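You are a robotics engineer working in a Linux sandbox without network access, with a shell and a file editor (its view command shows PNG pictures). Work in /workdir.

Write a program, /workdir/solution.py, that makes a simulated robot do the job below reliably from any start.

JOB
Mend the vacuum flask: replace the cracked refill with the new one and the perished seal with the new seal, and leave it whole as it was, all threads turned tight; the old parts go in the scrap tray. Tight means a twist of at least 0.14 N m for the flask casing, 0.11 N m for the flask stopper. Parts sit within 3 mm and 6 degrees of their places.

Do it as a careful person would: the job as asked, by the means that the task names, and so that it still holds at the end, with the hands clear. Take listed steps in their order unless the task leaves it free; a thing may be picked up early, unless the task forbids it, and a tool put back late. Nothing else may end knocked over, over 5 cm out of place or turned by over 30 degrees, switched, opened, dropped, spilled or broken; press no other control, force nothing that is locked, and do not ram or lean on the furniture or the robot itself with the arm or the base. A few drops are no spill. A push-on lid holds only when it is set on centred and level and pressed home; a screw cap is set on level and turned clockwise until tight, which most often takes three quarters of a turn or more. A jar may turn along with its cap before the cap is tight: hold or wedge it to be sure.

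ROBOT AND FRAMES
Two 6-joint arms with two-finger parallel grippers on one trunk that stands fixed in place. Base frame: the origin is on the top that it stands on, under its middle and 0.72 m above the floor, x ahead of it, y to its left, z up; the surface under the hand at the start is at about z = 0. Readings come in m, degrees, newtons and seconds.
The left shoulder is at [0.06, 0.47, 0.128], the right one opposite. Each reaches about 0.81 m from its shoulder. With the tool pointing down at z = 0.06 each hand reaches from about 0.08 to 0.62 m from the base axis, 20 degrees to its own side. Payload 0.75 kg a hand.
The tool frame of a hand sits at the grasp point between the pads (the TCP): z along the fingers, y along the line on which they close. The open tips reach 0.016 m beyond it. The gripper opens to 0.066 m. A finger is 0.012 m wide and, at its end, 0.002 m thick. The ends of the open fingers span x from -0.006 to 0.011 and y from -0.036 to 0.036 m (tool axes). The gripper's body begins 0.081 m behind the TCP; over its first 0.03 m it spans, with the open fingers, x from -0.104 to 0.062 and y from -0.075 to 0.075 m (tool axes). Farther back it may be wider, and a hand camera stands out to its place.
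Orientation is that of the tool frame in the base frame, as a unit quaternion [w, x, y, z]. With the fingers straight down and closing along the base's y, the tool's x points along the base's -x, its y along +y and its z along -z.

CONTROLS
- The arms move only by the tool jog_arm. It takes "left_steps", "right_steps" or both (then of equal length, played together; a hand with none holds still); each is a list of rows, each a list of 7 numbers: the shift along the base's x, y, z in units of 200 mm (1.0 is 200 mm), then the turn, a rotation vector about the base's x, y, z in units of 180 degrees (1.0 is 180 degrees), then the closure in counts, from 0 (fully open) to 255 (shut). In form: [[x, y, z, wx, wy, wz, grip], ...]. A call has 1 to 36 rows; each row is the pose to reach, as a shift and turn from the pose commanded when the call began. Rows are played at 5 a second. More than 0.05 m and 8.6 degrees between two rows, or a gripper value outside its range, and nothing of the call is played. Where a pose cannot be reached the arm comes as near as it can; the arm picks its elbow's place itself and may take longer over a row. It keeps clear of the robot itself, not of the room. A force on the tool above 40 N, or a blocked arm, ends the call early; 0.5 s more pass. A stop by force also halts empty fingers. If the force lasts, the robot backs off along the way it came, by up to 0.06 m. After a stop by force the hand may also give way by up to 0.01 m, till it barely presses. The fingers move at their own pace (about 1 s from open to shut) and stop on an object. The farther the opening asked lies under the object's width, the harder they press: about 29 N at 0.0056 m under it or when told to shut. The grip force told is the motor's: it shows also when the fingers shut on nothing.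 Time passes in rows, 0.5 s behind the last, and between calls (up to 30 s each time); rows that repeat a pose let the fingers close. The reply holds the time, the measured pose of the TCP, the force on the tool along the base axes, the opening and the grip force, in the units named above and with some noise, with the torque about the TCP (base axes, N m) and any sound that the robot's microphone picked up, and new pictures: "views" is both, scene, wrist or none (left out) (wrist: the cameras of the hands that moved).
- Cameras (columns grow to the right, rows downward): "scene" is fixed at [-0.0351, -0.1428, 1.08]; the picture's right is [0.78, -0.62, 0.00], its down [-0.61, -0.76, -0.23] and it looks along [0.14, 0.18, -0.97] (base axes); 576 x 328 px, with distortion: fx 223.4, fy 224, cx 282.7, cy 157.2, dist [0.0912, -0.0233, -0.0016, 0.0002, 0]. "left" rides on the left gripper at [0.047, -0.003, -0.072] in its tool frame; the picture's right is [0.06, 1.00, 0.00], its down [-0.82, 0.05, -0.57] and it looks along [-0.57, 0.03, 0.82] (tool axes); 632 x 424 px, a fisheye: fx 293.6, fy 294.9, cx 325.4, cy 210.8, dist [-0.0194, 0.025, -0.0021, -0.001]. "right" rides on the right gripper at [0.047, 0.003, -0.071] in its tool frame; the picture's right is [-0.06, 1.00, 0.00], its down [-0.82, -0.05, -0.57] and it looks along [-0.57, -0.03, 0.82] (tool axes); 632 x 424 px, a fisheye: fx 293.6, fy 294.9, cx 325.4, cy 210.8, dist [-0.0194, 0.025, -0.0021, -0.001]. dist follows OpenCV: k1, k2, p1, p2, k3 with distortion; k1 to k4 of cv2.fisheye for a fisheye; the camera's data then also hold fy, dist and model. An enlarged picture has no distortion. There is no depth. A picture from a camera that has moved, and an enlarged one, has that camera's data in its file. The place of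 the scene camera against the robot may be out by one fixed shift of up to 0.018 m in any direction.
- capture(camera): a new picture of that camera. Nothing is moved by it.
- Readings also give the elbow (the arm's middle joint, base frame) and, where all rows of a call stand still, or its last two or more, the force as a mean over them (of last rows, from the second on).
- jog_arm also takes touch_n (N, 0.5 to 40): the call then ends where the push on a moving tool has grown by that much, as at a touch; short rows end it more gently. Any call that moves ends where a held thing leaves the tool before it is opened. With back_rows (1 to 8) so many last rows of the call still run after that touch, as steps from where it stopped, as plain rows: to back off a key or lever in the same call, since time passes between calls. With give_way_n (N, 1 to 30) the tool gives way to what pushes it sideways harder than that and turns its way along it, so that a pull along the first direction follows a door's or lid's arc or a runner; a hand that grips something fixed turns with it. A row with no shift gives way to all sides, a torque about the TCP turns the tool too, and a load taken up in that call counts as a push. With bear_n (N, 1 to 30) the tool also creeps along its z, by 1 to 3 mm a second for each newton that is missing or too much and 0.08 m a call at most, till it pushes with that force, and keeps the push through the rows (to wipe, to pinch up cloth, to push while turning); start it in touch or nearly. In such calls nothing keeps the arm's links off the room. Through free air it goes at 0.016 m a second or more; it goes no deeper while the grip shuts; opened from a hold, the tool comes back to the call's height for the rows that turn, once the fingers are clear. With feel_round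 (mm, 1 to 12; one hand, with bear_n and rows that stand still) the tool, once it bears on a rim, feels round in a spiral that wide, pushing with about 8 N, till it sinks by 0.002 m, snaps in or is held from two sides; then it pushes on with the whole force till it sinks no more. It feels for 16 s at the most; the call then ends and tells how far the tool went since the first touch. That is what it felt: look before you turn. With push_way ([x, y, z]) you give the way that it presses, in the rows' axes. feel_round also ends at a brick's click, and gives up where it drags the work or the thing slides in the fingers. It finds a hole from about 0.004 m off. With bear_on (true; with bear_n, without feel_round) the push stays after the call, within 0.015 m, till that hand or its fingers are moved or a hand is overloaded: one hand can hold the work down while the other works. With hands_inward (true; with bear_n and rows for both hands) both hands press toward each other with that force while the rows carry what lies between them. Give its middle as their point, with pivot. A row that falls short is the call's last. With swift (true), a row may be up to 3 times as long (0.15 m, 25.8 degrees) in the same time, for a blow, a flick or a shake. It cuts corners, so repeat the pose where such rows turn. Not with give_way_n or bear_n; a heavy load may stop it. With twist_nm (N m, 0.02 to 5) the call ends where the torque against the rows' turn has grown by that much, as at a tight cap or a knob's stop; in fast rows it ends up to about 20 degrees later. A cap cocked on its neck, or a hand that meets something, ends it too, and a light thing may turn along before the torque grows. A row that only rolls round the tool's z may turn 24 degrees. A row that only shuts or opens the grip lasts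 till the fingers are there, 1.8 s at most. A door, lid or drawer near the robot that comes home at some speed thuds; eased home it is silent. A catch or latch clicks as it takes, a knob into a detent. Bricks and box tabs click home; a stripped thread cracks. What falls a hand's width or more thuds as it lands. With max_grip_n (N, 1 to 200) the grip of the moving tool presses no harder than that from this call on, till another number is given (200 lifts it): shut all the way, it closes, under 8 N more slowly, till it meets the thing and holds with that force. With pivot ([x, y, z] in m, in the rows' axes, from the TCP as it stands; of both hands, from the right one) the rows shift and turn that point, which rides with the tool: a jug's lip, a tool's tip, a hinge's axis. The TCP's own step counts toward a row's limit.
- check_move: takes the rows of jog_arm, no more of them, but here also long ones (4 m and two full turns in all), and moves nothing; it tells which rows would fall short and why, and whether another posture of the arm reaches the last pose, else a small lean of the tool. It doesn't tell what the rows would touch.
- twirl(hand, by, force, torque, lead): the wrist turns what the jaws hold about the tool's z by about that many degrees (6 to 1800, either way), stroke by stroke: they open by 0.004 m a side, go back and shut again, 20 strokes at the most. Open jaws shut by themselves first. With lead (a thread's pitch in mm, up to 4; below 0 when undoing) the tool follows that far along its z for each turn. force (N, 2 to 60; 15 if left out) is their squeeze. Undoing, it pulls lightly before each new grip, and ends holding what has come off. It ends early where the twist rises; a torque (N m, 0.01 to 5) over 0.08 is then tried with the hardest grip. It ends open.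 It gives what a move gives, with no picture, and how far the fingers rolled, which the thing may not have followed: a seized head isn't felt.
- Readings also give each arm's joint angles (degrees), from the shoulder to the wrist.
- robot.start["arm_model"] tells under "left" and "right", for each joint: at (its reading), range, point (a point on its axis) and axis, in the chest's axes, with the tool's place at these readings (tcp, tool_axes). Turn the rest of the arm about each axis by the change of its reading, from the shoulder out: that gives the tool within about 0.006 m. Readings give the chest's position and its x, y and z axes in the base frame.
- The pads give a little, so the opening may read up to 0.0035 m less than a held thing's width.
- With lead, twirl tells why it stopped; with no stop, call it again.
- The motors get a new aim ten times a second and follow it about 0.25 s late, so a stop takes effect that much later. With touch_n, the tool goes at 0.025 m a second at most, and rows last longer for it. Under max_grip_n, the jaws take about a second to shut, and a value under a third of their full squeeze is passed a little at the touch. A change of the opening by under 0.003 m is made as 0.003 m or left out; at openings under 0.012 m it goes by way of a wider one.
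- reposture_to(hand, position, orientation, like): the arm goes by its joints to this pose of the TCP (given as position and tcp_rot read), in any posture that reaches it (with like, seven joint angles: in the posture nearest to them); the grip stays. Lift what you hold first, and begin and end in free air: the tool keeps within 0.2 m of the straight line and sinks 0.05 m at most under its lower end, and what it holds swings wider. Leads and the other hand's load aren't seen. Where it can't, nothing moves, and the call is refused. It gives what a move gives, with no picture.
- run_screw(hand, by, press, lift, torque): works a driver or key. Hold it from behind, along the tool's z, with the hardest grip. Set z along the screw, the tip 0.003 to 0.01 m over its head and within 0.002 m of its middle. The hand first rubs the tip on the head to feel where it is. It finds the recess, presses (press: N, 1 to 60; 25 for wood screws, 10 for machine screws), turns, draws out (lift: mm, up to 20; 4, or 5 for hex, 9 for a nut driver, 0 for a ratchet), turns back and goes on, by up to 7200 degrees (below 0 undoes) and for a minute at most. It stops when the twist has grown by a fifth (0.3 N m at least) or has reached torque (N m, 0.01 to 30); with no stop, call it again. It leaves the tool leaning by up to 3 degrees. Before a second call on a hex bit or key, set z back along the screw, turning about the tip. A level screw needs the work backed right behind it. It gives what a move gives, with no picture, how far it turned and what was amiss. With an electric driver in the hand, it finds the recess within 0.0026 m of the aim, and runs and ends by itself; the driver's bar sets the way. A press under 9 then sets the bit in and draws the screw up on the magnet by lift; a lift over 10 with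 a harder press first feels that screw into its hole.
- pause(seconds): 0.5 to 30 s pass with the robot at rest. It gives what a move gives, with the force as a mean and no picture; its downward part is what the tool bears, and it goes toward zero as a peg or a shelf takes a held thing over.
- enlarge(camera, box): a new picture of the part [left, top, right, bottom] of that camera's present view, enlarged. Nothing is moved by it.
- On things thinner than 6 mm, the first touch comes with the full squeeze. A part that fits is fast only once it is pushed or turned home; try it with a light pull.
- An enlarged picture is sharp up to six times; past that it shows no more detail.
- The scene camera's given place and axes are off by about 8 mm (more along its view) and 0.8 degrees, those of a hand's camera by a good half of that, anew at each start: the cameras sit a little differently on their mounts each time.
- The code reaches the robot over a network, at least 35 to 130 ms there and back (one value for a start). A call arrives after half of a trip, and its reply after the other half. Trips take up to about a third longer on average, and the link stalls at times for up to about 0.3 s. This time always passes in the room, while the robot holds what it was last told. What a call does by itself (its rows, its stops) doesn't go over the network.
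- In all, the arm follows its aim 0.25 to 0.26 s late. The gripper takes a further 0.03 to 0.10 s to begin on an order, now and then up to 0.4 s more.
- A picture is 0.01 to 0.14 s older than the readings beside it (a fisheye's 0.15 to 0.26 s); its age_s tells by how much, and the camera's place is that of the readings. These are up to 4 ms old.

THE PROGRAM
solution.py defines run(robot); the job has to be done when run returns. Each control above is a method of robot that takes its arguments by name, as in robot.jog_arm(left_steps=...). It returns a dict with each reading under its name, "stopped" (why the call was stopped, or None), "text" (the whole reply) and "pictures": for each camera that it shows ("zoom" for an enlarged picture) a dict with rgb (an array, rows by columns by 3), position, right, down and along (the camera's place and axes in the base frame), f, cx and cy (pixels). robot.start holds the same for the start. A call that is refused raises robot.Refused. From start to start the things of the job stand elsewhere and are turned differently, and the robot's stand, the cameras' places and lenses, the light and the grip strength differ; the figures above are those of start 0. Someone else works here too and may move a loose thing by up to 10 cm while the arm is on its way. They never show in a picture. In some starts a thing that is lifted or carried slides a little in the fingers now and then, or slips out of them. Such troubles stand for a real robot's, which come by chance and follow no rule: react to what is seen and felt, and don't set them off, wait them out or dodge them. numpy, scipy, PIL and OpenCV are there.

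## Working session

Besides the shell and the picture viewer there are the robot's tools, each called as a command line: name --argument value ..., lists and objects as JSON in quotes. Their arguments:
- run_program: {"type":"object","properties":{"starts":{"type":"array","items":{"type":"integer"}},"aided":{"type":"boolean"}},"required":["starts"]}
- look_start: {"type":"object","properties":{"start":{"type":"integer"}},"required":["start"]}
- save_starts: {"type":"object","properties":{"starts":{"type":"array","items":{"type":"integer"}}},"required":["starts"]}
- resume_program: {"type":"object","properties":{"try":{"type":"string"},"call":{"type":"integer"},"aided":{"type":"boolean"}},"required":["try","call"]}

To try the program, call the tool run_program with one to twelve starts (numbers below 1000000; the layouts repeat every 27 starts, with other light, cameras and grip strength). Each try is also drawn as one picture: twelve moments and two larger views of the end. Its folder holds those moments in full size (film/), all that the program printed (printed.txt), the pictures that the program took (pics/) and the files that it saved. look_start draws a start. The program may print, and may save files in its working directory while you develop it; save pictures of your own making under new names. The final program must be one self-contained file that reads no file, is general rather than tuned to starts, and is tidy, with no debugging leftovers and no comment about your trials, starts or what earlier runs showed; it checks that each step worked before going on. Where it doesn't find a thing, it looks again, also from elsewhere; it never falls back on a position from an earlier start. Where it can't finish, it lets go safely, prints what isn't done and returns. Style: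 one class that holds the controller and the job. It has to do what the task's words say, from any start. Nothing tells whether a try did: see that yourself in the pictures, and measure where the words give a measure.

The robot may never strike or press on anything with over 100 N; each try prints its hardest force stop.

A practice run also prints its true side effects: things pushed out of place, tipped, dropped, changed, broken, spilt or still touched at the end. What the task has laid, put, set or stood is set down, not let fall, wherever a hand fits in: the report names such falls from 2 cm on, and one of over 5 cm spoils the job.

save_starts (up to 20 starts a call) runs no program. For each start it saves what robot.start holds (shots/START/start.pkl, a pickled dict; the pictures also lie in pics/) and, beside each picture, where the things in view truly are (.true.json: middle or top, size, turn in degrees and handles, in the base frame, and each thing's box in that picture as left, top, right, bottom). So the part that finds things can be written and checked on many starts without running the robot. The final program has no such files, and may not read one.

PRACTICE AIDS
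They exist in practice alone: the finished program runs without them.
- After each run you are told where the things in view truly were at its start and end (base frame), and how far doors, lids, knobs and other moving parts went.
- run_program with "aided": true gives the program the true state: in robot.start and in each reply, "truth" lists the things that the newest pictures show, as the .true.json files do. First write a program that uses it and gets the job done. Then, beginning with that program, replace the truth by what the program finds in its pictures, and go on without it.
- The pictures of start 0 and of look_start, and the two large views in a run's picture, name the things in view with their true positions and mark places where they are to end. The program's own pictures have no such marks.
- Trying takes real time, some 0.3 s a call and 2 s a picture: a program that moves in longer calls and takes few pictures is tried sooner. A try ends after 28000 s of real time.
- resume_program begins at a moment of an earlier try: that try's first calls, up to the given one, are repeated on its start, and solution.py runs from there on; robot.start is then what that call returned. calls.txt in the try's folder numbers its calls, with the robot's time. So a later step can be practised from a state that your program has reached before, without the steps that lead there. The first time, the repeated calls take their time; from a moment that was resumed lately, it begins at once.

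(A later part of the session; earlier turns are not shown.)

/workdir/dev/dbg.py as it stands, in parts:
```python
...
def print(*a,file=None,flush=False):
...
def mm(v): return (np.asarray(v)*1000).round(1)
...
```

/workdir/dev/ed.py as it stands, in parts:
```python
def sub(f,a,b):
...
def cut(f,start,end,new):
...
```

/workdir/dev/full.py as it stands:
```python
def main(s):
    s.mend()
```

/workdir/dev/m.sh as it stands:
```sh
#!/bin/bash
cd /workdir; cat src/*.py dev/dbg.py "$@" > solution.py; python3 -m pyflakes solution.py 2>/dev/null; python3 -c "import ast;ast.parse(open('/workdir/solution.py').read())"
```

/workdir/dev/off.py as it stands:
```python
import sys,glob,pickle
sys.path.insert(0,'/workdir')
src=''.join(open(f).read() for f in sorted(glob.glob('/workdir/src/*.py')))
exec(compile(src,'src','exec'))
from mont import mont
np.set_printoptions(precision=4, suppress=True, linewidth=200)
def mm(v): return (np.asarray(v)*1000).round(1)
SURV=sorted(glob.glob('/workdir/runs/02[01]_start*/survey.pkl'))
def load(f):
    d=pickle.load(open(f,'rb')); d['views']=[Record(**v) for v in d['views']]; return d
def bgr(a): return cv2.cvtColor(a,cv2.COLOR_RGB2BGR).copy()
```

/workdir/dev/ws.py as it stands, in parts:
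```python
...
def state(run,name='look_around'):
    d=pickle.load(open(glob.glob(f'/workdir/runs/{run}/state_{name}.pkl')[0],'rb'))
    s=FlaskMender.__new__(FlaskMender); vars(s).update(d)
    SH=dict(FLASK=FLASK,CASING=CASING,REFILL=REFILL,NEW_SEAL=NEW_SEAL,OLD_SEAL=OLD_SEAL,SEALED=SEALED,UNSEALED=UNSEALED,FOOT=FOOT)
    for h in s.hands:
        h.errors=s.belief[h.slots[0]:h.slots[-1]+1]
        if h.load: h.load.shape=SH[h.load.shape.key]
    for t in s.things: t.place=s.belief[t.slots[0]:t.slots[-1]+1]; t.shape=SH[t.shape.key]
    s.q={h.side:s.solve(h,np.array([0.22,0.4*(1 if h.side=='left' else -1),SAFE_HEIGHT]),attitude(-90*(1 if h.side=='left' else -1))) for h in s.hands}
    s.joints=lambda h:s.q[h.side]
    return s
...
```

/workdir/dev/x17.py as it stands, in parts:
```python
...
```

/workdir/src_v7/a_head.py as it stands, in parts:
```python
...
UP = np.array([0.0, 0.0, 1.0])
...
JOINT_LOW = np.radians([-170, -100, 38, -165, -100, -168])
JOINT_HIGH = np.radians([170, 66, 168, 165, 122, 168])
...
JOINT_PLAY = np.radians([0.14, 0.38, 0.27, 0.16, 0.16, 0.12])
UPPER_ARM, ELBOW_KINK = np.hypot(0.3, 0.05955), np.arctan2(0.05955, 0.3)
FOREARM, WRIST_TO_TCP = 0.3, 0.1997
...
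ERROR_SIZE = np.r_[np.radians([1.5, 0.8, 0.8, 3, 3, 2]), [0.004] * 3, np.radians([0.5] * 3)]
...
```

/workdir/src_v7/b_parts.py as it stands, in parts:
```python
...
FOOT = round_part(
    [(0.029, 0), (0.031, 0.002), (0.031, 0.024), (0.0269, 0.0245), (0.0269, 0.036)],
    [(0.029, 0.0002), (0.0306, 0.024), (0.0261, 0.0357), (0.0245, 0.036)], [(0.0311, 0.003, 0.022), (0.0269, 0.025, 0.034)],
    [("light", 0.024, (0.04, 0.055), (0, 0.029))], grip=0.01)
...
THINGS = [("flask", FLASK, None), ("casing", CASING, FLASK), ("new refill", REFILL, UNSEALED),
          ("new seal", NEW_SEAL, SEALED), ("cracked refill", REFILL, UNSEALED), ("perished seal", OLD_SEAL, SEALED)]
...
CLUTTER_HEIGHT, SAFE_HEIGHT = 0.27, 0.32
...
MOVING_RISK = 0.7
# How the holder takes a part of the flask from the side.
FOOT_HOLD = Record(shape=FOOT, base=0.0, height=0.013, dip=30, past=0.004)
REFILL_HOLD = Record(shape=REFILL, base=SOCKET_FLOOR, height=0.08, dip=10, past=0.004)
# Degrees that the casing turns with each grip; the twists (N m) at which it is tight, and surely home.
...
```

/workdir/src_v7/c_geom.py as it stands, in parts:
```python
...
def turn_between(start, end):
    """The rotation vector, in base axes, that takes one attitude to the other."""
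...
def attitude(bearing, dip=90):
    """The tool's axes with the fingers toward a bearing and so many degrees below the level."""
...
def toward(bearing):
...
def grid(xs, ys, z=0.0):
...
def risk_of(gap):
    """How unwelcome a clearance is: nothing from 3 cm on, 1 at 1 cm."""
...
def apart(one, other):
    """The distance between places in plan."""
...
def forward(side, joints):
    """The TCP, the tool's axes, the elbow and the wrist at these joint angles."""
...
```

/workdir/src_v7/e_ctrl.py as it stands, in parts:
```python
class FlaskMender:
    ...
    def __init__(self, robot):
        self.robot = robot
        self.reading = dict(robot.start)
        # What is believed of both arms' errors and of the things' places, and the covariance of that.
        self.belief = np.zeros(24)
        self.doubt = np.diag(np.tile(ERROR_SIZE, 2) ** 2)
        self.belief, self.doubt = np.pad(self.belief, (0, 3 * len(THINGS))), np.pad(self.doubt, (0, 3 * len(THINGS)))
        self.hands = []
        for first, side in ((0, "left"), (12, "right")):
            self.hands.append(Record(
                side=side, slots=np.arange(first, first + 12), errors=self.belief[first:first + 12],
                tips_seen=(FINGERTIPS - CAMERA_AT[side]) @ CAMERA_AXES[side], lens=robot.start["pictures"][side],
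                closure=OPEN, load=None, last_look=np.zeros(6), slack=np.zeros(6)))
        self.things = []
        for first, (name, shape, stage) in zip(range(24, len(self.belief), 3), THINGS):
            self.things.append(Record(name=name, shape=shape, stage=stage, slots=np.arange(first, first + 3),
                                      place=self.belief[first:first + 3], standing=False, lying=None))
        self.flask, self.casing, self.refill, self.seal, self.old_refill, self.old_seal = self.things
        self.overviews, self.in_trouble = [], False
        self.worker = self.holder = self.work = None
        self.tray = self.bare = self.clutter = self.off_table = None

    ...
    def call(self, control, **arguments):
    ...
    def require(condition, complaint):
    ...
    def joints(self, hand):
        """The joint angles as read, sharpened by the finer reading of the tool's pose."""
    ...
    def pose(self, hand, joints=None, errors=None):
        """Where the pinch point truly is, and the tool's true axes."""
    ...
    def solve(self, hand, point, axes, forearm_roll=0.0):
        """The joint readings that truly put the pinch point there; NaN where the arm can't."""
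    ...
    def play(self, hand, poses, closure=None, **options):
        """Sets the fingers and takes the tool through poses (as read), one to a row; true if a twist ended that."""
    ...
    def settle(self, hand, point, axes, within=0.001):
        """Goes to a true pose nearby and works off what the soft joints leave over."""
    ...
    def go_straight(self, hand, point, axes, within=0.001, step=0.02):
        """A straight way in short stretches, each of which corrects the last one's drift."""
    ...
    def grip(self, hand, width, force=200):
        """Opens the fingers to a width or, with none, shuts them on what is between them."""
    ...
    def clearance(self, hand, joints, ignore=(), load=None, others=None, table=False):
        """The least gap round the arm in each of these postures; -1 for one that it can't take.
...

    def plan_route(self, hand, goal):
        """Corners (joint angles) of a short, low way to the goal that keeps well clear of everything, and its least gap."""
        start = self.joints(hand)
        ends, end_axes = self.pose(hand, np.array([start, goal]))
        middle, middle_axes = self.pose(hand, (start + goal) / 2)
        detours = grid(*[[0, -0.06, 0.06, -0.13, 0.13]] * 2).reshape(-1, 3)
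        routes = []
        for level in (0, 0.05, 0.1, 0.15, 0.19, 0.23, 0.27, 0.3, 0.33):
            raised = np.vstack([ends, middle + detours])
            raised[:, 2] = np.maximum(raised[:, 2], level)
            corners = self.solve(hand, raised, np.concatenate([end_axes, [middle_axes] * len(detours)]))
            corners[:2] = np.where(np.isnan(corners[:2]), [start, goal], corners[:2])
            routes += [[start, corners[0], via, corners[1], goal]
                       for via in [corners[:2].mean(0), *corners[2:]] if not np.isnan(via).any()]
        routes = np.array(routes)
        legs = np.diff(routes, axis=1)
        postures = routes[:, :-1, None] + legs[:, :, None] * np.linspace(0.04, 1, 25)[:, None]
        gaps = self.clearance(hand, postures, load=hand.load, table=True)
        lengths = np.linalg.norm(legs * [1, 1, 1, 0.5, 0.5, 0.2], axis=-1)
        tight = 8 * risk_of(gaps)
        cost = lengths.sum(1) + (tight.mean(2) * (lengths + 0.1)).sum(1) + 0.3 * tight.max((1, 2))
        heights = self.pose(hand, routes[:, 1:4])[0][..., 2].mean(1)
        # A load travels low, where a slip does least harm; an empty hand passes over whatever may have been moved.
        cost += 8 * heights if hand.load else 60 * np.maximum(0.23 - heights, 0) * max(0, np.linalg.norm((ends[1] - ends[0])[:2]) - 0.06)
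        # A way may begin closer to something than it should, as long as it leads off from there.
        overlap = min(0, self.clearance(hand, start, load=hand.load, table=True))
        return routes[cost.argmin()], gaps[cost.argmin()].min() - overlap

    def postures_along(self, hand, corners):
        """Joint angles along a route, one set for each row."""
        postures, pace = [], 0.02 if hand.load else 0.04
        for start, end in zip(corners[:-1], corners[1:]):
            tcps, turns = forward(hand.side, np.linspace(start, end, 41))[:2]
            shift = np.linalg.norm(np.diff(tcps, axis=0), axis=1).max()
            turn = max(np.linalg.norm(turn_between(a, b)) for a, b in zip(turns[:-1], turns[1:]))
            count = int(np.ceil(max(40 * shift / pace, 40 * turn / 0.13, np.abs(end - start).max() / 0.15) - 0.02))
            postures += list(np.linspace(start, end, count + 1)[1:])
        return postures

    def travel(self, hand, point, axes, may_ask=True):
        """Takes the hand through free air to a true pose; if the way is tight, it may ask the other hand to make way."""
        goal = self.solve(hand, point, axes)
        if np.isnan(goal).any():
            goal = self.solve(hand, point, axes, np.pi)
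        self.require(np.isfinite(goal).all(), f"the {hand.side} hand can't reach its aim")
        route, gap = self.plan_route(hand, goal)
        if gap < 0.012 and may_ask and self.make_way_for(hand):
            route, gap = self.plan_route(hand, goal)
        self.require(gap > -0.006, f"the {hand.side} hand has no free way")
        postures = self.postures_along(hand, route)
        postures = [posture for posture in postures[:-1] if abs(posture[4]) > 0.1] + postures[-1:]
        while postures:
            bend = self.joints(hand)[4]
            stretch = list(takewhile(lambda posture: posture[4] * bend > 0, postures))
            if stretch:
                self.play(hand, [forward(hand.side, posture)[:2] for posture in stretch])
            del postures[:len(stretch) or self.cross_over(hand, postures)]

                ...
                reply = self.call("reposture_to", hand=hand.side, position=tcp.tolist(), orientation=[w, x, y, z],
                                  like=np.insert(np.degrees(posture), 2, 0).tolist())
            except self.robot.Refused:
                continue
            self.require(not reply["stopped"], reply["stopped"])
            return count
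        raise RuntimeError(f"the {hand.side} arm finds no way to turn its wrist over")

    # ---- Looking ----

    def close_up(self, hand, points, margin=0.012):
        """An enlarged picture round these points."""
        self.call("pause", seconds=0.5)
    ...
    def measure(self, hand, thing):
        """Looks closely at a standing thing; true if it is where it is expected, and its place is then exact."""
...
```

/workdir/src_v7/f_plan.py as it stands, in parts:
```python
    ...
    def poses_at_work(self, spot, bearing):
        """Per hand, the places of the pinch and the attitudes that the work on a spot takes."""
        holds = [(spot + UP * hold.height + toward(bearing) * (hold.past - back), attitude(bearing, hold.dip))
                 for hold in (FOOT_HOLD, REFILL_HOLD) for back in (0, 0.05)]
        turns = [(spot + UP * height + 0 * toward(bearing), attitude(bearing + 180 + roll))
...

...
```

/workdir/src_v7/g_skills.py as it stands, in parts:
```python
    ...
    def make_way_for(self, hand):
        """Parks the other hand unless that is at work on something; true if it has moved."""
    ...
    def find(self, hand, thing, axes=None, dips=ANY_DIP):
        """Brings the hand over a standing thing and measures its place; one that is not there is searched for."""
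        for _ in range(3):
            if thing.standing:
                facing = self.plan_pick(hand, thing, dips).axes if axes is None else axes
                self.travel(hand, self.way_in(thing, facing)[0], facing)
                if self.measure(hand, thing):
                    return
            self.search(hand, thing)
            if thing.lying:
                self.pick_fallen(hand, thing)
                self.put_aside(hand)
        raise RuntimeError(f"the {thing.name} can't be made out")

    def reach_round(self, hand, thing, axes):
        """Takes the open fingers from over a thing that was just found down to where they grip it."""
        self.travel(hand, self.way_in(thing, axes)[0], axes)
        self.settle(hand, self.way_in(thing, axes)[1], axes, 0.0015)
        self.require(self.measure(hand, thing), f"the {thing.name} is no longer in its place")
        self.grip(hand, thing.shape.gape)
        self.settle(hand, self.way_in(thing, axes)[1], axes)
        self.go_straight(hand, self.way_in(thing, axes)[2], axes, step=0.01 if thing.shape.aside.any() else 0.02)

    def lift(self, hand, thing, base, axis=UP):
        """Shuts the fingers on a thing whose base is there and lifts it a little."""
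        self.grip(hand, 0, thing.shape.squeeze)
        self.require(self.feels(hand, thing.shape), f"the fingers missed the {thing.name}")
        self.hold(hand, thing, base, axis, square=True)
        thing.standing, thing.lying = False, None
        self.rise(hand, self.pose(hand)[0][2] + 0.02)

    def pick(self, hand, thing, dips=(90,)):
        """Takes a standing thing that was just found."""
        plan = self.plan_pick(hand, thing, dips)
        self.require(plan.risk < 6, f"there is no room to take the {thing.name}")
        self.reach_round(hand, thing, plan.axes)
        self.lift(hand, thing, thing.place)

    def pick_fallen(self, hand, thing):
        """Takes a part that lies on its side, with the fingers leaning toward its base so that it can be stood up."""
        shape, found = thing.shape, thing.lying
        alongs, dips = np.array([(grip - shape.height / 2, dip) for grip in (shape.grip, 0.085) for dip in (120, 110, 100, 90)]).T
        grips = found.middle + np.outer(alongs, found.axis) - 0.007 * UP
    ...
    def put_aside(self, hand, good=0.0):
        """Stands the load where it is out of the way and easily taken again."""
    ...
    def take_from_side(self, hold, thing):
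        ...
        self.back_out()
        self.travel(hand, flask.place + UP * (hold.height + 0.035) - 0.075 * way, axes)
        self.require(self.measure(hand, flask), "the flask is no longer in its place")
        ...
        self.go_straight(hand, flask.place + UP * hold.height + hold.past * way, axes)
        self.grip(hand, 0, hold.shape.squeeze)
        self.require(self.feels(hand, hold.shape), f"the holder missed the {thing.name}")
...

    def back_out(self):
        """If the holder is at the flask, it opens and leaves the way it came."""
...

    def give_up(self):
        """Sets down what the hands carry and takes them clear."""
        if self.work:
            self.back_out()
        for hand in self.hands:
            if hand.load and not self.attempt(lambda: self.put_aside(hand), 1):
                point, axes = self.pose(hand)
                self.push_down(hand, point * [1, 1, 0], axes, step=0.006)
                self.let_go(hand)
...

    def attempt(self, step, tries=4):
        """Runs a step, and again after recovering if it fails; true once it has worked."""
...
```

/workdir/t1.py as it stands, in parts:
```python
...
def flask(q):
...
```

```bash
cd /workdir/dev; cat ed.py; cat > p1.py <<'EOF'
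from ed import *
cut(E,'    def plan_route(self, hand, goal):','    def postures_along(','''    def rate_routes(self, hand, routes):
        """The cost and the least gap of routes, each given by the joint angles at its five corners."""
        legs = np.diff(routes, axis=1)
        postures = routes[:, :-1, None] + legs[:, :, None] * np.linspace(0.04, 1, 25)[:, None]
        gaps = self.clearance(hand, postures, load=hand.load, table=True)
        lengths = np.linalg.norm(legs * [1, 1, 1, 0.5, 0.5, 0.2], axis=-1)
        # With its wrist straight the arm keeps less closely to its way.
        straight = np.abs(postures[..., 4]) < STRAIGHT_WRIST
        tight = 8 * risk_of(gaps - 0.01 * straight) + 2 * straight
        costs = lengths.sum(1) + (tight.mean(2) * (lengths + 0.1)).sum(1) + 0.3 * tight.max((1, 2))
        # A load travels low, where a slip does least harm; an empty hand passes over whatever may have been moved.
        corners = self.pose(hand, routes)[0]
        heights, span = corners[:, 1:4, 2].mean(1), apart(corners[0, 0], corners[0, -1])
        costs += 8 * heights if hand.load else 60 * np.maximum(0.23 - heights, 0) * max(0, span - 0.06)
        return costs, gaps.min((1, 2))

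    def plan_route(self, hand, goal):
        """The corners of a short way to the goal that keeps well clear of everything, and its least gap."""
        start = self.joints(hand)
        ends, end_axes = self.pose(hand, np.array([start, goal]))
        middle, middle_axes = self.pose(hand, (start + goal) / 2)
        detours = grid(*[[0, -0.06, 0.06, -0.13, 0.13]] * 2).reshape(-1, 3)
        routes = []
        for level in (0, 0.05, 0.1, 0.15, 0.19, 0.23, 0.27, 0.3, 0.33):
            raised = np.vstack([ends, middle + detours])
            raised[:, 2] = np.maximum(raised[:, 2], level)
            corners = self.solve(hand, raised, np.concatenate([end_axes, [middle_axes] * len(detours)]))
            corners[:2] = np.where(np.isnan(corners[:2]), [start, goal], corners[:2])
            routes += [[start, corners[0], via, corners[1], goal]
                       for via in [corners[:2].mean(0), *corners[2:]] if not np.isnan(via).any()]
        routes = np.array(routes)
        costs, gaps = self.rate_routes(hand, routes)
        end_gaps = self.clearance(hand, np.array([start, goal]), load=hand.load, table=True)
        # If the best of those is tighter than its ends, its corners are shifted at random till it isn't.
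        for spread in (0.25, 0.25, 0.15, 0.15, 0.08, 0.08):
            if gaps[costs.argmin()] > min(0.018, end_gaps.min() - 0.002):
                break
            routes = np.tile(routes[np.argsort(costs)[:5]], (40, 1, 1))
            shifts = self.random.normal(size=(195, 3, 6)) * (self.random.random((195, 3, 1)) < 0.5)
            routes[5:, 1:4] = np.clip(routes[5:, 1:4] + spread * shifts * [0.4, 0.6, 0.6, 1, 1, 1], JOINT_LOW, JOINT_HIGH)
            costs, gaps = self.rate_routes(hand, routes)
        # A way may begin closer to something than it should, as long as it leads off from there.
        return routes[costs.argmin()], gaps[costs.argmin()] - min(0, end_gaps[0])

''')
cut(E,'        route, gap = self.plan_route(hand, goal)\n        if gap < 0.012','    # ---- Looking ----','''        for _ in range(3):
            route, gap = self.plan_route(hand, goal)
            if gap < 0.012 and may_ask and self.make_way_for(hand):
                route, gap = self.plan_route(hand, goal)
            self.require(gap > -0.006, f"the {hand.side} hand has no free way")
            self.follow(hand, self.postures_along(hand, route))
            now, now_axes = self.pose(hand)
            if np.linalg.norm(now - point) < 0.035 and np.linalg.norm(turn_between(now_axes, axes)) < 0.25:
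                return
        raise RuntimeError(f"the {hand.side} hand doesn't get to its aim")

    def follow(self, hand, postures):
        """Takes the arm through postures: in rows, but by its joints where the wrist is straight, as rows can't do that."""
        postures = [posture for posture in postures[:-1] if abs(posture[4]) > STRAIGHT_WRIST] + postures[-1:]
        while postures:
            bend = self.joints(hand)[4]
            done = list(takewhile(lambda posture: posture[4] * bend > 0.02, postures))
            if done:
                self.play(hand, [forward(hand.side, posture)[:2] for posture in done])
            del postures[:len(done)]
            if postures:
                # Rows let the forearm's roll stray, so a second try begins from the last posture as it was planned.
                count = self.go_by_joints(hand, postures[:6]) or (
                    self.go_by_joints(hand, done[:-4:-1]) and self.go_by_joints(hand, postures[:6]))
                self.require(count, f"the {hand.side} arm finds no way to turn its wrist over")
                del postures[:count]

    def go_by_joints(self, hand, postures):
        """Goes to the first of these postures that the arm finds a way to; tells which that was, counting from 1."""
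        for count, posture in enumerate(postures, 1):
            tcp, axes = forward(hand.side, posture)[:2]
            x, y, z, w = Rotation.from_matrix(axes).as_quat()
            try:
                reply = self.call("reposture_to", hand=hand.side, position=tcp.tolist(), orientation=[w, x, y, z],
                                  like=np.insert(np.degrees(posture), 2, 0).tolist())
            except self.robot.Refused:
                continue
            self.require(not reply["stopped"], reply["stopped"])
            return count
        return 0

''')
sub(A,'UPPER_ARM, ELBOW_KINK','STRAIGHT_WRIST = np.radians(11)\nUPPER_ARM, ELBOW_KINK')
sub(E,'        self.overviews, self.in_trouble = [], False','        self.overviews, self.in_trouble, self.random = [], False, np.random.default_rng(0)')
sub(F,'''        holds = [(spot + UP * hold.height + toward(bearing) * (hold.past - back), attitude(bearing, hold.dip))
                 for hold in (FOOT_HOLD, REFILL_HOLD) for back in (0, 0.05)]''','''        holds = [(spot + UP * (hold.height + up) - toward(bearing) * back, attitude(bearing, hold.dip))
                 for hold in (FOOT_HOLD, REFILL_HOLD) for back, up in SIDE_WAY[::-1]]''')
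sub(B,'FOOT_HOLD = Record(shape=FOOT, base=0.0, height=0.013, dip=30, past=0.004)','SIDE_WAY = ((0.075, 0.035), (0.045, 0.006), (-0.004, 0.0))\nFOOT_HOLD = Record(shape=FOOT, base=0.0, height=0.013, dip=30)')
sub(B,'height=0.08, dip=10, past=0.004)','height=0.08, dip=10)')
sub(B,'# How the holder takes a part of the flask from the side.','# How the holder takes a part of the flask from the side: it comes in by points that lie so far back and up.')
cut(G,'        self.travel(hand, flask.place + UP * (hold.height + 0.035) - 0.075 * way, axes)','        self.grip(hand, 0, hold.shape.squeeze)','''        first, second, last = (UP * (hold.height + up) - back * way for back, up in SIDE_WAY)
        self.travel(hand, flask.place + first, axes)
        self.require(self.measure(hand, flask), "the flask is no longer in its place")
        self.settle(hand, flask.place + second, axes, 0.0015)
        self.require(self.measure(hand, flask), "the flask is no longer in its place")
        self.go_straight(hand, flask.place + last, axes)
''')
EOF
python3 p1.py; sed -i 's/    s.joints=lambda h:s.q\[h.side\]/    s.joints=lambda h:s.q[h.side]; s.random=np.random.default_rng(0)/' ws.py; time python3 x16.py; python3 x17.py | head -12
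```

```text
def sub(f,a,b):
    f='/workdir/src/'+f if '/' not in f else f
    s=open(f).read(); assert s.count(a)==1,(f,s.count(a),a); open(f,'w').write(s.replace(a,b))
def cut(f,start,end,new):
    f='/workdir/src/'+f if '/' not in f else f
    s=open(f).read(); i=s.index(start); j=s.index(end,i+1) if end else len(s); open(f,'w').write(s[:i]+new+s[j:])
A,B,C,D,E,F,G='a_head.py b_parts.py c_geom.py d_map.py e_ctrl.py f_plan.py g_skills.py'.split()
061_start9 [ 130.5 -183.5   -0. ] -98.84216033164695 0.13316732324871394
goal [ 72.  28. 106. -60. -25.  50.] ('clutter', 15, 24)
0.018149228473357405
[('clutter', 0, 138), ('clutter', 0, 138), ('clutter', 0, 138), ('clutter', 0, 138)] [220. 400. 320.]
[('clutter', 0, 80), ('clutter', 6, 71), ('clutter', 6, 103), ('clutter', 10, 133)] [370.7  87.2 434.9]
[('clutter', 10, 159), ('clutter', 16, 193), ('post', 9, 126), ('post', 8, 49)] [-16.7 -17.4 574.8]
[('post', 12, 50), ('post', 12, 67), ('flask', 0, 18), ('clutter', 15, 24)] [ 142.  -109.4   48. ]
061_start22 [ 69.2 249.1   0. ] 104.26745208168198 0.06268627722134139
goal [ 80.  37.  89. -77. -20.  63.] ('post', 15, 19)
0.018852467059272335
[('clutter', 29, 143), ('clutter', 29, 143), ('clutter', 29, 143), ('clutter', 29, 143)] [ 220. -400.  330.]
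[('clutter', 29, 165), ('clutter', 30, 184), ('clutter', 30, 197), ('clutter', 30, 204)] [ 452.1 -136.5  330.9]
[('clutter', 30, 199), ('clutter', 30, 192), ('clutter', 30, 187), ('post', 15, 123)] [138.5  58.1 437.3]
[('post', 15, 116), ('flask', 0, 90), ('flask', 0, 34), ('post', 15, 19)] [ 87.7 176.4  48. ]

0.024834615987014835 [105. -21. 140.   2.  52. 143.]
[[ 72.  35.  89. -80. -56.  57.]
 [ 72.  35.  89. -80. -56.  57.]
 [ 77.  -1. 126. -80. -12. 135.]
 [105. -24. 136.   2.  58. 144.]
 [105. -21. 140.   2.  52. 143.]] 0.024
[ 73.  32.  92. -80. -52.  63.] [ 96.8 137.2 132.3] ('flask', 22, 29)
[ 73.  29.  95. -80. -49.  70.] [ 99.3 129.9 135.5] ('flask', 22, 33)
[ 73.  26.  98. -80. -45.  76.] [102.1 121.4 138.2] ('flask', 22, 38)
[ 74.  23. 101. -80. -41.  83.] [105.3 111.8 140.5] ('flask', 22, 43)
[ 74.  20. 105. -80. -38.  89.] [108.8 101.1 142.3] ('post', 22, 49)
real	0m6.450s
user	0m5.209s
sys	0m1.054s
```

```bash
cd /workdir/dev; cat > p2.py <<'EOF'
from ed import *
sub(E,'''        return costs, gaps.min((1, 2))''','''        return costs + 30 * np.maximum(corners[..., 2].max(1) - SAFE_HEIGHT - 0.04, 0), gaps.min((1, 2))''')
EOF
python3 p2.py; time python3 x16.py; cat > x18.py <<'EOF'
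from ws import *
import time
for f in sorted(glob.glob('/workdir/runs/0[56][138]_start*/state_grip_flask.pkl')):
    run=f.split('/')[-2]
    s=state(run,'grip_flask'); h=s.holder; h.load=None; fl=s.flask; way=toward(s.work.bearing); ax=attitude(s.work.bearing,30)
    p=fl.place+UP*0.048-0.075*way; goal=s.solve(h,p,ax); t=time.time()
    route,gap=s.plan_route(h,goal); print(run,round(gap*1000),round(s.clearance(h,goal,table=True)*1000),round(time.time()-t,1),mm(s.pose(h,route)[0][:,2]))
EOF
python3 x18.py
```

```text
061_start9 [ 130.5 -183.5   -0. ] -98.84216033164695 0.13316732324871394
goal [ 72.  28. 106. -60. -25.  50.] ('clutter', 15, 24)
0.022976745456457136
[('clutter', 0, 138), ('clutter', 0, 138), ('clutter', 0, 138), ('clutter', 0, 138)] [220. 400. 320.]
[('clutter', 0, 47), ('clutter', 0, 24), ('clutter', 2, 35), ('clutter', 4, 50)] [136.1  53.4 281.8]
[('clutter', 4, 32), ('clutter', 4, 32), ('clutter', 4, 56), ('post', 17, 48)] [ 126.5 -101.7  267.1]
[('flask', 6, 43), ('flask', 6, 31), ('clutter', 15, 27), ('clutter', 15, 24)] [ 142.  -109.4   48. ]
061_start22 [ 69.2 249.1   0. ] 104.26745208168198 0.06268627722134139
goal [ 80.  37.  89. -77. -20.  63.] ('post', 15, 19)
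0.018852467059272335
[('clutter', 29, 143), ('clutter', 29, 143), ('clutter', 29, 143), ('clutter', 29, 143)] [ 220. -400.  330.]
[('clutter', 29, 165), ('clutter', 30, 184), ('clutter', 30, 197), ('clutter', 30, 204)] [ 452.1 -136.5  330.9]
[('clutter', 30, 199), ('clutter', 30, 192), ('clutter', 30, 187), ('post', 15, 123)] [138.5  58.1 437.3]
[('post', 15, 116), ('flask', 0, 90), ('flask', 0, 34), ('post', 15, 19)] [ 87.7 176.4  48. ]
053_start13 7 7 1.1 [320.  320.  325.2 300.   48. ]
053_start14 49 51 0.7 [320.  320.  259.3 150.   48.1]
053_start16 17 17 0.9 [320. 320. 230. 230.  48.]
053_start18 38 38 1.1 [320.  320.  190.  190.   48.1]
053_start19 22 51 0.8 [320.  320.  263.2 150.   48. ]
053_start6 26 51 1.1 [320.  320.  315.1 300.   48. ]
053_start9 24 24 4.3 [320.  320.  337.4 312.7  48. ]
058_start1 26 26 0.9 [320. 320. 300. 300.  48.]
058_start13 7 7 1.0 [320.  320.  325.5 300.   48. ]
058_start14 49 51 0.7 [320.  320.  259.3 150.   48.1]
058_start20 49 51 0.8 [320. 320. 252. 150.  48.]
058_start21 44 51 1.0 [320.  320.  243.8 190.   48. ]
058_start22 20 20 2.4 [320.  330.  330.6 438.7  48. ]
058_start23 48 51 0.9 [320.  320.  229.3 100.   48. ]
058_start24 50 50 0.8 [320.  330.  330.   48.1  48.1]
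058_start25 24 30 1.0 [320. 320. 270. 270.  48.]
058_start26 39 39 0.9 [320.  320.  243.3 150.   48. ]
058_start9 23 24 3.3 [320.  356.1 281.8 249.2  48. ]
061_start13 7 7 0.8 [320.  320.  325.1 300.   48. ]
061_start14 47 51 1.1 [320.  320.  282.5 100.   48. ]
061_start20 49 51 0.8 [320.  320.  252.4 150.   48. ]
061_start24 50 50 0.6 [320.  330.  330.   48.1  48.1]
real	0m6.554s
user	0m5.628s
sys	0m1.080s
```

```bash
cd /workdir/dev; cat > p3.py <<'EOF'
from ed import *
sub(E,'''        self.belief = np.zeros(24)
        self.doubt = np.diag(np.tile(ERROR_SIZE, 2) ** 2)
        self.belief, self.doubt = np.pad(self.belief, (0, 3 * len(THINGS))), np.pad(self.doubt, (0, 3 * len(THINGS)))
''','''        self.belief = np.zeros(24 + 3 * len(THINGS))
        self.doubt = np.diag(np.r_[ERROR_SIZE, ERROR_SIZE, np.zeros(3 * len(THINGS))] ** 2)
''')
sub(G,'''    def give_up(self):
        """Sets down what the hands carry and takes them clear."""
        if self.work:
            self.back_out()
        for hand in self.hands:
            if hand.load and not self.attempt(lambda: self.put_aside(hand), 1):
                point, axes = self.pose(hand)
''','''    def set_loads_down(self):
        for hand in self.hands:
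            if hand.load:
                self.put_aside(hand)

    def give_up(self):
        """Sets down what the hands carry, right below them if need be, and takes them clear."""
        if self.work:
            self.back_out()
        self.attempt(self.set_loads_down, 2)
        for hand in self.hands:
            if hand.load:
                point, axes = self.pose(hand)
''')
EOF
python3 p3.py; cd ..; dev/m.sh dev/full.py
```

```text
(no output)
```

run_program --starts '[9,20,22,405,407,408,409,410,412,413]' --aided true

```text
start 9: the program ran to its end; ended at 1043 s after 812 calls; force stops 0; side effects: none; picture: runs/063_start9/film.png
truly, at the start (base frame, m): flask foot middle [0.138, -0.079, 0.018], turned -59.0 degrees; new refill middle [0.025, -0.116, 0.073], turned 119.0 degrees; new seal middle [0.237, -0.302, 0.006], turned -56.0 degrees; flask casing middle [0.138, -0.079, 0.103], turned -59.0 degrees; flask cup middle [0.138, -0.079, 0.179], turned -59.0 degrees; scrap tray top [0.11, 0.174, 0.004], turned -100.0 degrees; leaflet middle [0.362, 0.062, 0.133], turned -93.0 degrees; mug middle [0.55, -0.37, 0.048], turned 110.0 degrees
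truly, at the end (base frame, m): flask foot middle [0.119, -0.279, 0.018], turned -64.0 degrees; new refill middle [0.119, -0.279, 0.085], turned 131.0 degrees; new seal middle [0.119, -0.279, 0.155], turned 61.0 degrees; flask casing middle [0.119, -0.279, 0.103], turned -5.0 degrees; flask cup middle [0.119, -0.279, 0.179], turned -5.0 degrees; cracked refill middle [0.107, 0.158, 0.028], turned -99.0 degrees; perished seal middle [0.112, 0.212, 0.01], turned -159.0 degrees; scrap tray top [0.11, 0.172, 0.004], turned -100.0 degrees; scrap tray middle [0.11, 0.172, 0.015], turned -100.0 degrees; mug middle [0.55, -0.37, 0.048], turned 110.0 degrees; leaflet middle [0.362, 0.062, 0.133], turned -93.0 degrees
scrap_old_refill: the left arm finds no way to turn its wrist over
The casing is tight at 0.37 N m.
The flask is mended.

start 20: the program ran to its end; ended at 802 s after 575 calls; force stops 0; side effects: none; picture: runs/063_start20/film.png
truly, at the start (base frame, m): flask foot middle [0.1, 0.137, 0.018], turned 79.0 degrees; new refill middle [0.016, 0.228, 0.073], turned -55.0 degrees; new seal middle [0.208, 0.229, 0.006], turned 34.0 degrees; flask casing middle [0.1, 0.137, 0.103], turned 79.0 degrees; flask cup middle [0.1, 0.137, 0.179], turned 79.0 degrees; scrap tray top [0.019, -0.228, 0.004], turned 51.0 degrees
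truly, at the end (base frame, m): flask foot middle [0.077, 0.08, 0.018], turned 74.0 degrees; new refill middle [0.016, 0.228, 0.073], turned -55.0 degrees; new seal middle [0.208, 0.229, 0.006], turned 34.0 degrees; flask casing middle [-0.045, 0.129, 0.079], turned -9.0 degrees; flask cup middle [-0.045, 0.129, 0.155], turned -9.0 degrees; cracked refill middle [0.026, -0.218, 0.028], turned -129.0 degrees; perished seal middle [-0.009, -0.264, 0.01], turned -24.0 degrees; scrap tray top [0.019, -0.228, 0.004], turned 51.0 degrees; scrap tray middle [0.019, -0.228, 0.015], turned 51.0 degrees
Looking for the flask.
fit_new_refill: the holder missed the flask
fit_new_refill: the holder missed the flask
fit_new_refill: the holder missed the flask
fit_new_refill: the holder missed the flask
Not done: fit_new_refill, fit_new_seal, put_casing_on, tighten_casing, finish

start 22: the program ran to its end; ended at 1118 s after 885 calls; force stops 0; side effects: none; picture: runs/063_start22/film.png
truly, at the start (base frame, m): flask foot middle [0.184, 0.281, 0.018], turned 117.0 degrees; new refill middle [0.153, 0.139, 0.073], turned 79.0 degrees; new seal middle [0.25, -0.018, 0.006], turned 161.0 degrees; flask casing middle [0.184, 0.281, 0.103], turned 117.0 degrees; flask cup middle [0.184, 0.281, 0.179], turned 117.0 degrees; scrap tray top [0.134, -0.206, 0.004], turned 54.0 degrees; scrap tray middle [0.134, -0.206, 0.015], turned 54.0 degrees
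truly, at the end (base frame, m): flask foot middle [0.24, 0.253, 0.018], turned 124.0 degrees; new refill middle [0.24, 0.253, 0.085], turned 31.0 degrees; flask casing middle [0.24, 0.253, 0.103], turned -137.0 degrees; flask stopper middle [0.24, 0.253, 0.183], turned -137.0 degrees; flask cup middle [0.24, 0.253, 0.179], turned -137.0 degrees; cracked refill middle [0.146, -0.191, 0.028], turned -126.0 degrees; perished seal middle [0.112, -0.241, 0.01], turned 112.0 degrees; scrap tray top [0.137, -0.208, 0.004], turned 54.0 degrees; scrap tray middle [0.137, -0.208, 0.015], turned 54.0 degrees
The casing is tight at 0.41 N m.
The flask is mended.

start 405: the program ran to its end; ended at 907 s after 716 calls; force stops 0; side effects: none; picture: runs/063_start405/film.png
truly, at the start (base frame, m): flask foot middle [0.109, -0.063, 0.018], turned -128.0 degrees; new refill middle [0.13, -0.18, 0.073], turned 154.0 degrees; new seal middle [-0.007, -0.247, 0.006], turned 104.0 degrees; flask casing middle [0.109, -0.063, 0.103], turned -128.0 degrees; flask cup middle [0.109, -0.063, 0.179], turned -128.0 degrees; scrap tray top [0.128, 0.215, 0.004], turned -118.0 degrees; mug middle [0.55, -0.37, 0.048], turned 110.0 degrees; leaflet middle [0.479, 0.143, 0.133], turned -79.0 degrees; scrap tray middle [0.128, 0.215, 0.015], turned -118.0 degrees
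truly, at the end (base frame, m): flask foot middle [0.114, -0.068, 0.018], turned -126.0 degrees; new refill middle [0.114, -0.068, 0.085], turned 100.0 degrees; flask casing middle [0.114, -0.068, 0.103], turned -91.0 degrees; flask cup middle [0.114, -0.068, 0.179], turned -91.0 degrees; cracked refill middle [0.123, 0.201, 0.028], turned 63.0 degrees; perished seal middle [0.151, 0.255, 0.01], turned -145.0 degrees; scrap tray top [0.127, 0.215, 0.004], turned -118.0 degrees; scrap tray middle [0.127, 0.215, 0.015], turned -118.0 degrees; leaflet middle [0.479, 0.143, 0.133], turned -79.0 degrees
The casing is tight at 0.53 N m.
The flask is mended.

start 407: the program ran to its end; ended at 974 s after 764 calls; force stops 0; side effects: none; picture: runs/063_start407/film.png
truly, at the start (base frame, m): flask foot middle [0.086, 0.119, 0.018], turned 61.0 degrees; new refill middle [-0.003, 0.104, 0.073], turned 82.0 degrees; new seal middle [0.122, 0.237, 0.006], turned 69.0 degrees; flask casing middle [0.086, 0.119, 0.103], turned 61.0 degrees; flask cup middle [0.086, 0.119, 0.179], turned 61.0 degrees; scrap tray top [0.054, -0.236, 0.004], turned 77.0 degrees
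truly, at the end (base frame, m): flask foot middle [0.153, 0.043, 0.018], turned 98.0 degrees; new refill middle [0.154, 0.044, 0.085], turned -113.0 degrees; new seal middle [0.154, 0.044, 0.155], turned 22.0 degrees; flask casing middle [0.153, 0.043, 0.103], turned 141.0 degrees; flask cup middle [0.153, 0.043, 0.179], turned 141.0 degrees; cracked refill middle [0.059, -0.215, 0.028], turned -102.0 degrees; perished seal middle [0.047, -0.275, 0.01], turned -142.0 degrees; scrap tray top [0.054, -0.235, 0.004], turned 77.0 degrees; scrap tray middle [0.054, -0.235, 0.015], turned 77.0 degrees
The casing is tight at 0.57 N m.
The flask is mended.

start 408: the program ran to its end; ended at 937 s after 743 calls; force stops 0; side effects: none; picture: runs/063_start408/film.png
truly, at the start (base frame, m): flask foot middle [0.034, -0.151, 0.018], turned -109.0 degrees; new refill middle [-0.021, -0.317, 0.073], turned 58.0 degrees; new seal middle [0.13, -0.303, 0.006], turned 87.0 degrees; flask casing middle [0.034, -0.151, 0.103], turned -109.0 degrees; flask cup middle [0.034, -0.151, 0.179], turned -109.0 degrees; scrap tray top [0.072, 0.179, 0.004], turned -82.0 degrees; leaflet middle [0.381, 0.265, 0.133], turned -79.0 degrees; mug middle [0.55, -0.37, 0.048], turned 110.0 degrees; carton of flask cups middle [0.54, -0.6, 0.045], turned -85.0 degrees
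truly, at the end (base frame, m): flask foot middle [0.207, -0.161, 0.018], turned -138.0 degrees; new refill middle [0.207, -0.161, 0.085], turned 65.0 degrees; new seal middle [0.207, -0.161, 0.155], turned 88.0 degrees; flask casing middle [0.207, -0.161, 0.103], turned -121.0 degrees; flask cup middle [0.207, -0.161, 0.179], turned -121.0 degrees; cracked refill middle [0.076, 0.197, 0.028], turned 99.0 degrees; perished seal middle [0.081, 0.143, 0.01], turned -63.0 degrees; scrap tray top [0.072, 0.178, 0.004], turned -81.0 degrees; leaflet middle [0.381, 0.265, 0.133], turned -79.0 degrees; scrap tray middle [0.072, 0.178, 0.015], turned -81.0 degrees; mug middle [0.55, -0.37, 0.048], turned 110.0 degrees
The casing is tight at 0.63 N m.
The flask is mended.

start 409: the program ran to its end; ended at 1055 s after 785 calls; force stops 0; side effects: none; picture: runs/063_start409/film.png
truly, at the start (base frame, m): flask foot middle [0.182, -0.051, 0.018], turned -148.0 degrees; new refill middle [0.051, -0.205, 0.073], turned 9.0 degrees; new seal middle [0.023, -0.279, 0.006], turned -79.0 degrees; flask casing middle [0.182, -0.051, 0.103], turned -148.0 degrees; flask cup middle [0.182, -0.051, 0.179], turned -148.0 degrees; scrap tray top [0.089, 0.186, 0.004], turned -82.0 degrees; leaflet middle [0.339, 0.221, 0.133], turned -92.0 degrees; scrap tray middle [0.089, 0.186, 0.015], turned -82.0 degrees; mug middle [0.55, -0.27, 0.048], turned 110.0 degrees
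truly, at the end (base frame, m): flask foot middle [0.227, -0.169, 0.018], turned 177.0 degrees; new refill middle [0.228, -0.169, 0.085], turned 33.0 degrees; flask casing middle [0.227, -0.169, 0.103], turned -147.0 degrees; flask cup middle [0.227, -0.169, 0.179], turned -147.0 degrees; cracked refill middle [0.09, 0.21, 0.028], turned 99.0 degrees; perished seal middle [0.102, 0.158, 0.01], turned 61.0 degrees; scrap tray top [0.09, 0.185, 0.004], turned -82.0 degrees; leaflet middle [0.339, 0.221, 0.133], turned -92.0 degrees; scrap tray middle [0.09, 0.185, 0.015], turned -82.0 degrees; carton of flask cups middle [0.54, -0.5, 0.045], turned -85.0 degrees
The casing is tight at 0.41 N m.
The flask is mended.

start 410: the program ran to its end; ended at 1008 s after 786 calls; force stops 0; side effects: none; picture: runs/063_start410/film.png
truly, at the start (base frame, m): flask foot middle [0.074, -0.225, 0.018], turned -75.0 degrees; new refill middle [0.187, -0.148, 0.073], turned 171.0 degrees; new seal middle [0.048, -0.095, 0.006], turned 92.0 degrees; flask casing middle [0.074, -0.225, 0.103], turned -75.0 degrees; flask cup middle [0.074, -0.225, 0.179], turned -75.0 degrees; scrap tray top [0.072, 0.266, 0.004], turned -84.0 degrees; leaflet middle [0.331, 0.335, 0.133], turned -91.0 degrees; mug middle [0.55, -0.27, 0.048], turned 110.0 degrees; carton of flask cups middle [0.54, -0.5, 0.045], turned -85.0 degrees; scrap tray middle [0.072, 0.266, 0.015], turned -84.0 degrees
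truly, at the end (base frame, m): flask foot middle [0.29, -0.102, 0.018], turned -104.0 degrees; new refill middle [0.29, -0.102, 0.085], turned -160.0 degrees; new seal middle [0.29, -0.102, 0.155], turned -76.0 degrees; flask casing middle [0.29, -0.102, 0.103], turned -98.0 degrees; flask cup middle [0.29, -0.102, 0.179], turned -98.0 degrees; cracked refill middle [0.077, 0.286, 0.028], turned 108.0 degrees; perished seal middle [0.088, 0.226, 0.01], turned -145.0 degrees; scrap tray top [0.072, 0.264, 0.004], turned -84.0 degrees; leaflet middle [0.331, 0.335, 0.133], turned -91.0 degrees; scrap tray middle [0.072, 0.264, 0.015], turned -84.0 degrees
The casing is tight at 0.52 N m.
The flask is mended.

start 412: the program ran to its end; ended at 942 s after 715 calls; force stops 0; side effects: none; picture: runs/063_start412/film.png
truly, at the start (base frame, m): flask foot middle [0.181, 0.065, 0.018], turned 70.0 degrees; new refill middle [0.197, 0.186, 0.073], turned 18.0 degrees; new seal middle [0.175, 0.351, 0.006], turned -57.0 degrees; flask casing middle [0.181, 0.065, 0.103], turned 70.0 degrees; flask cup middle [0.181, 0.065, 0.179], turned 70.0 degrees; scrap tray top [0.099, -0.17, 0.004], turned 96.0 degrees
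truly, at the end (base frame, m): flask foot middle [0.18, 0.063, 0.018], turned 65.0 degrees; new refill middle [0.18, 0.064, 0.085], turned -8.0 degrees; flask casing middle [0.18, 0.063, 0.103], turned 107.0 degrees; flask cup middle [0.18, 0.063, 0.179], turned 107.0 degrees; cracked refill middle [0.099, -0.186, 0.028], turned 96.0 degrees; perished seal middle [0.091, -0.134, 0.01], turned 44.0 degrees; scrap tray top [0.099, -0.169, 0.004], turned 96.0 degrees; scrap tray middle [0.099, -0.169, 0.015], turned 96.0 degrees
The casing is tight at 0.41 N m.
The flask is mended.

start 413: the program ran to its end; ended at 952 s after 765 calls; force stops 0; side effects: none; picture: runs/063_start413/film.png
truly, at the start (base frame, m): flask foot middle [0.24, 0.039, 0.018], turned 51.0 degrees; new refill middle [0.153, 0.331, 0.073], turned -174.0 degrees; new seal middle [0.088, 0.202, 0.006], turned -25.0 degrees; flask casing middle [0.24, 0.039, 0.103], turned 51.0 degrees; flask cup middle [0.24, 0.039, 0.179], turned 51.0 degrees; scrap tray top [0.126, -0.156, 0.004], turned 88.0 degrees; scrap tray middle [0.126, -0.156, 0.015], turned 88.0 degrees
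truly, at the end (base frame, m): flask foot middle [0.261, 0.132, 0.018], turned 59.0 degrees; new refill middle [0.261, 0.131, 0.085], turned 154.0 degrees; new seal middle [0.261, 0.131, 0.155], turned -63.0 degrees; flask casing middle [0.261, 0.132, 0.103], turned 79.0 degrees; flask cup middle [0.261, 0.132, 0.179], turned 79.0 degrees; cracked refill middle [0.122, -0.136, 0.028], turned 84.0 degrees; perished seal middle [0.117, -0.198, 0.01], turned -76.0 degrees; scrap tray top [0.127, -0.154, 0.004], turned 88.0 degrees; scrap tray middle [0.127, -0.154, 0.015], turned 88.0 degrees
The casing is tight at 0.41 N m.
The flask is mended.
```

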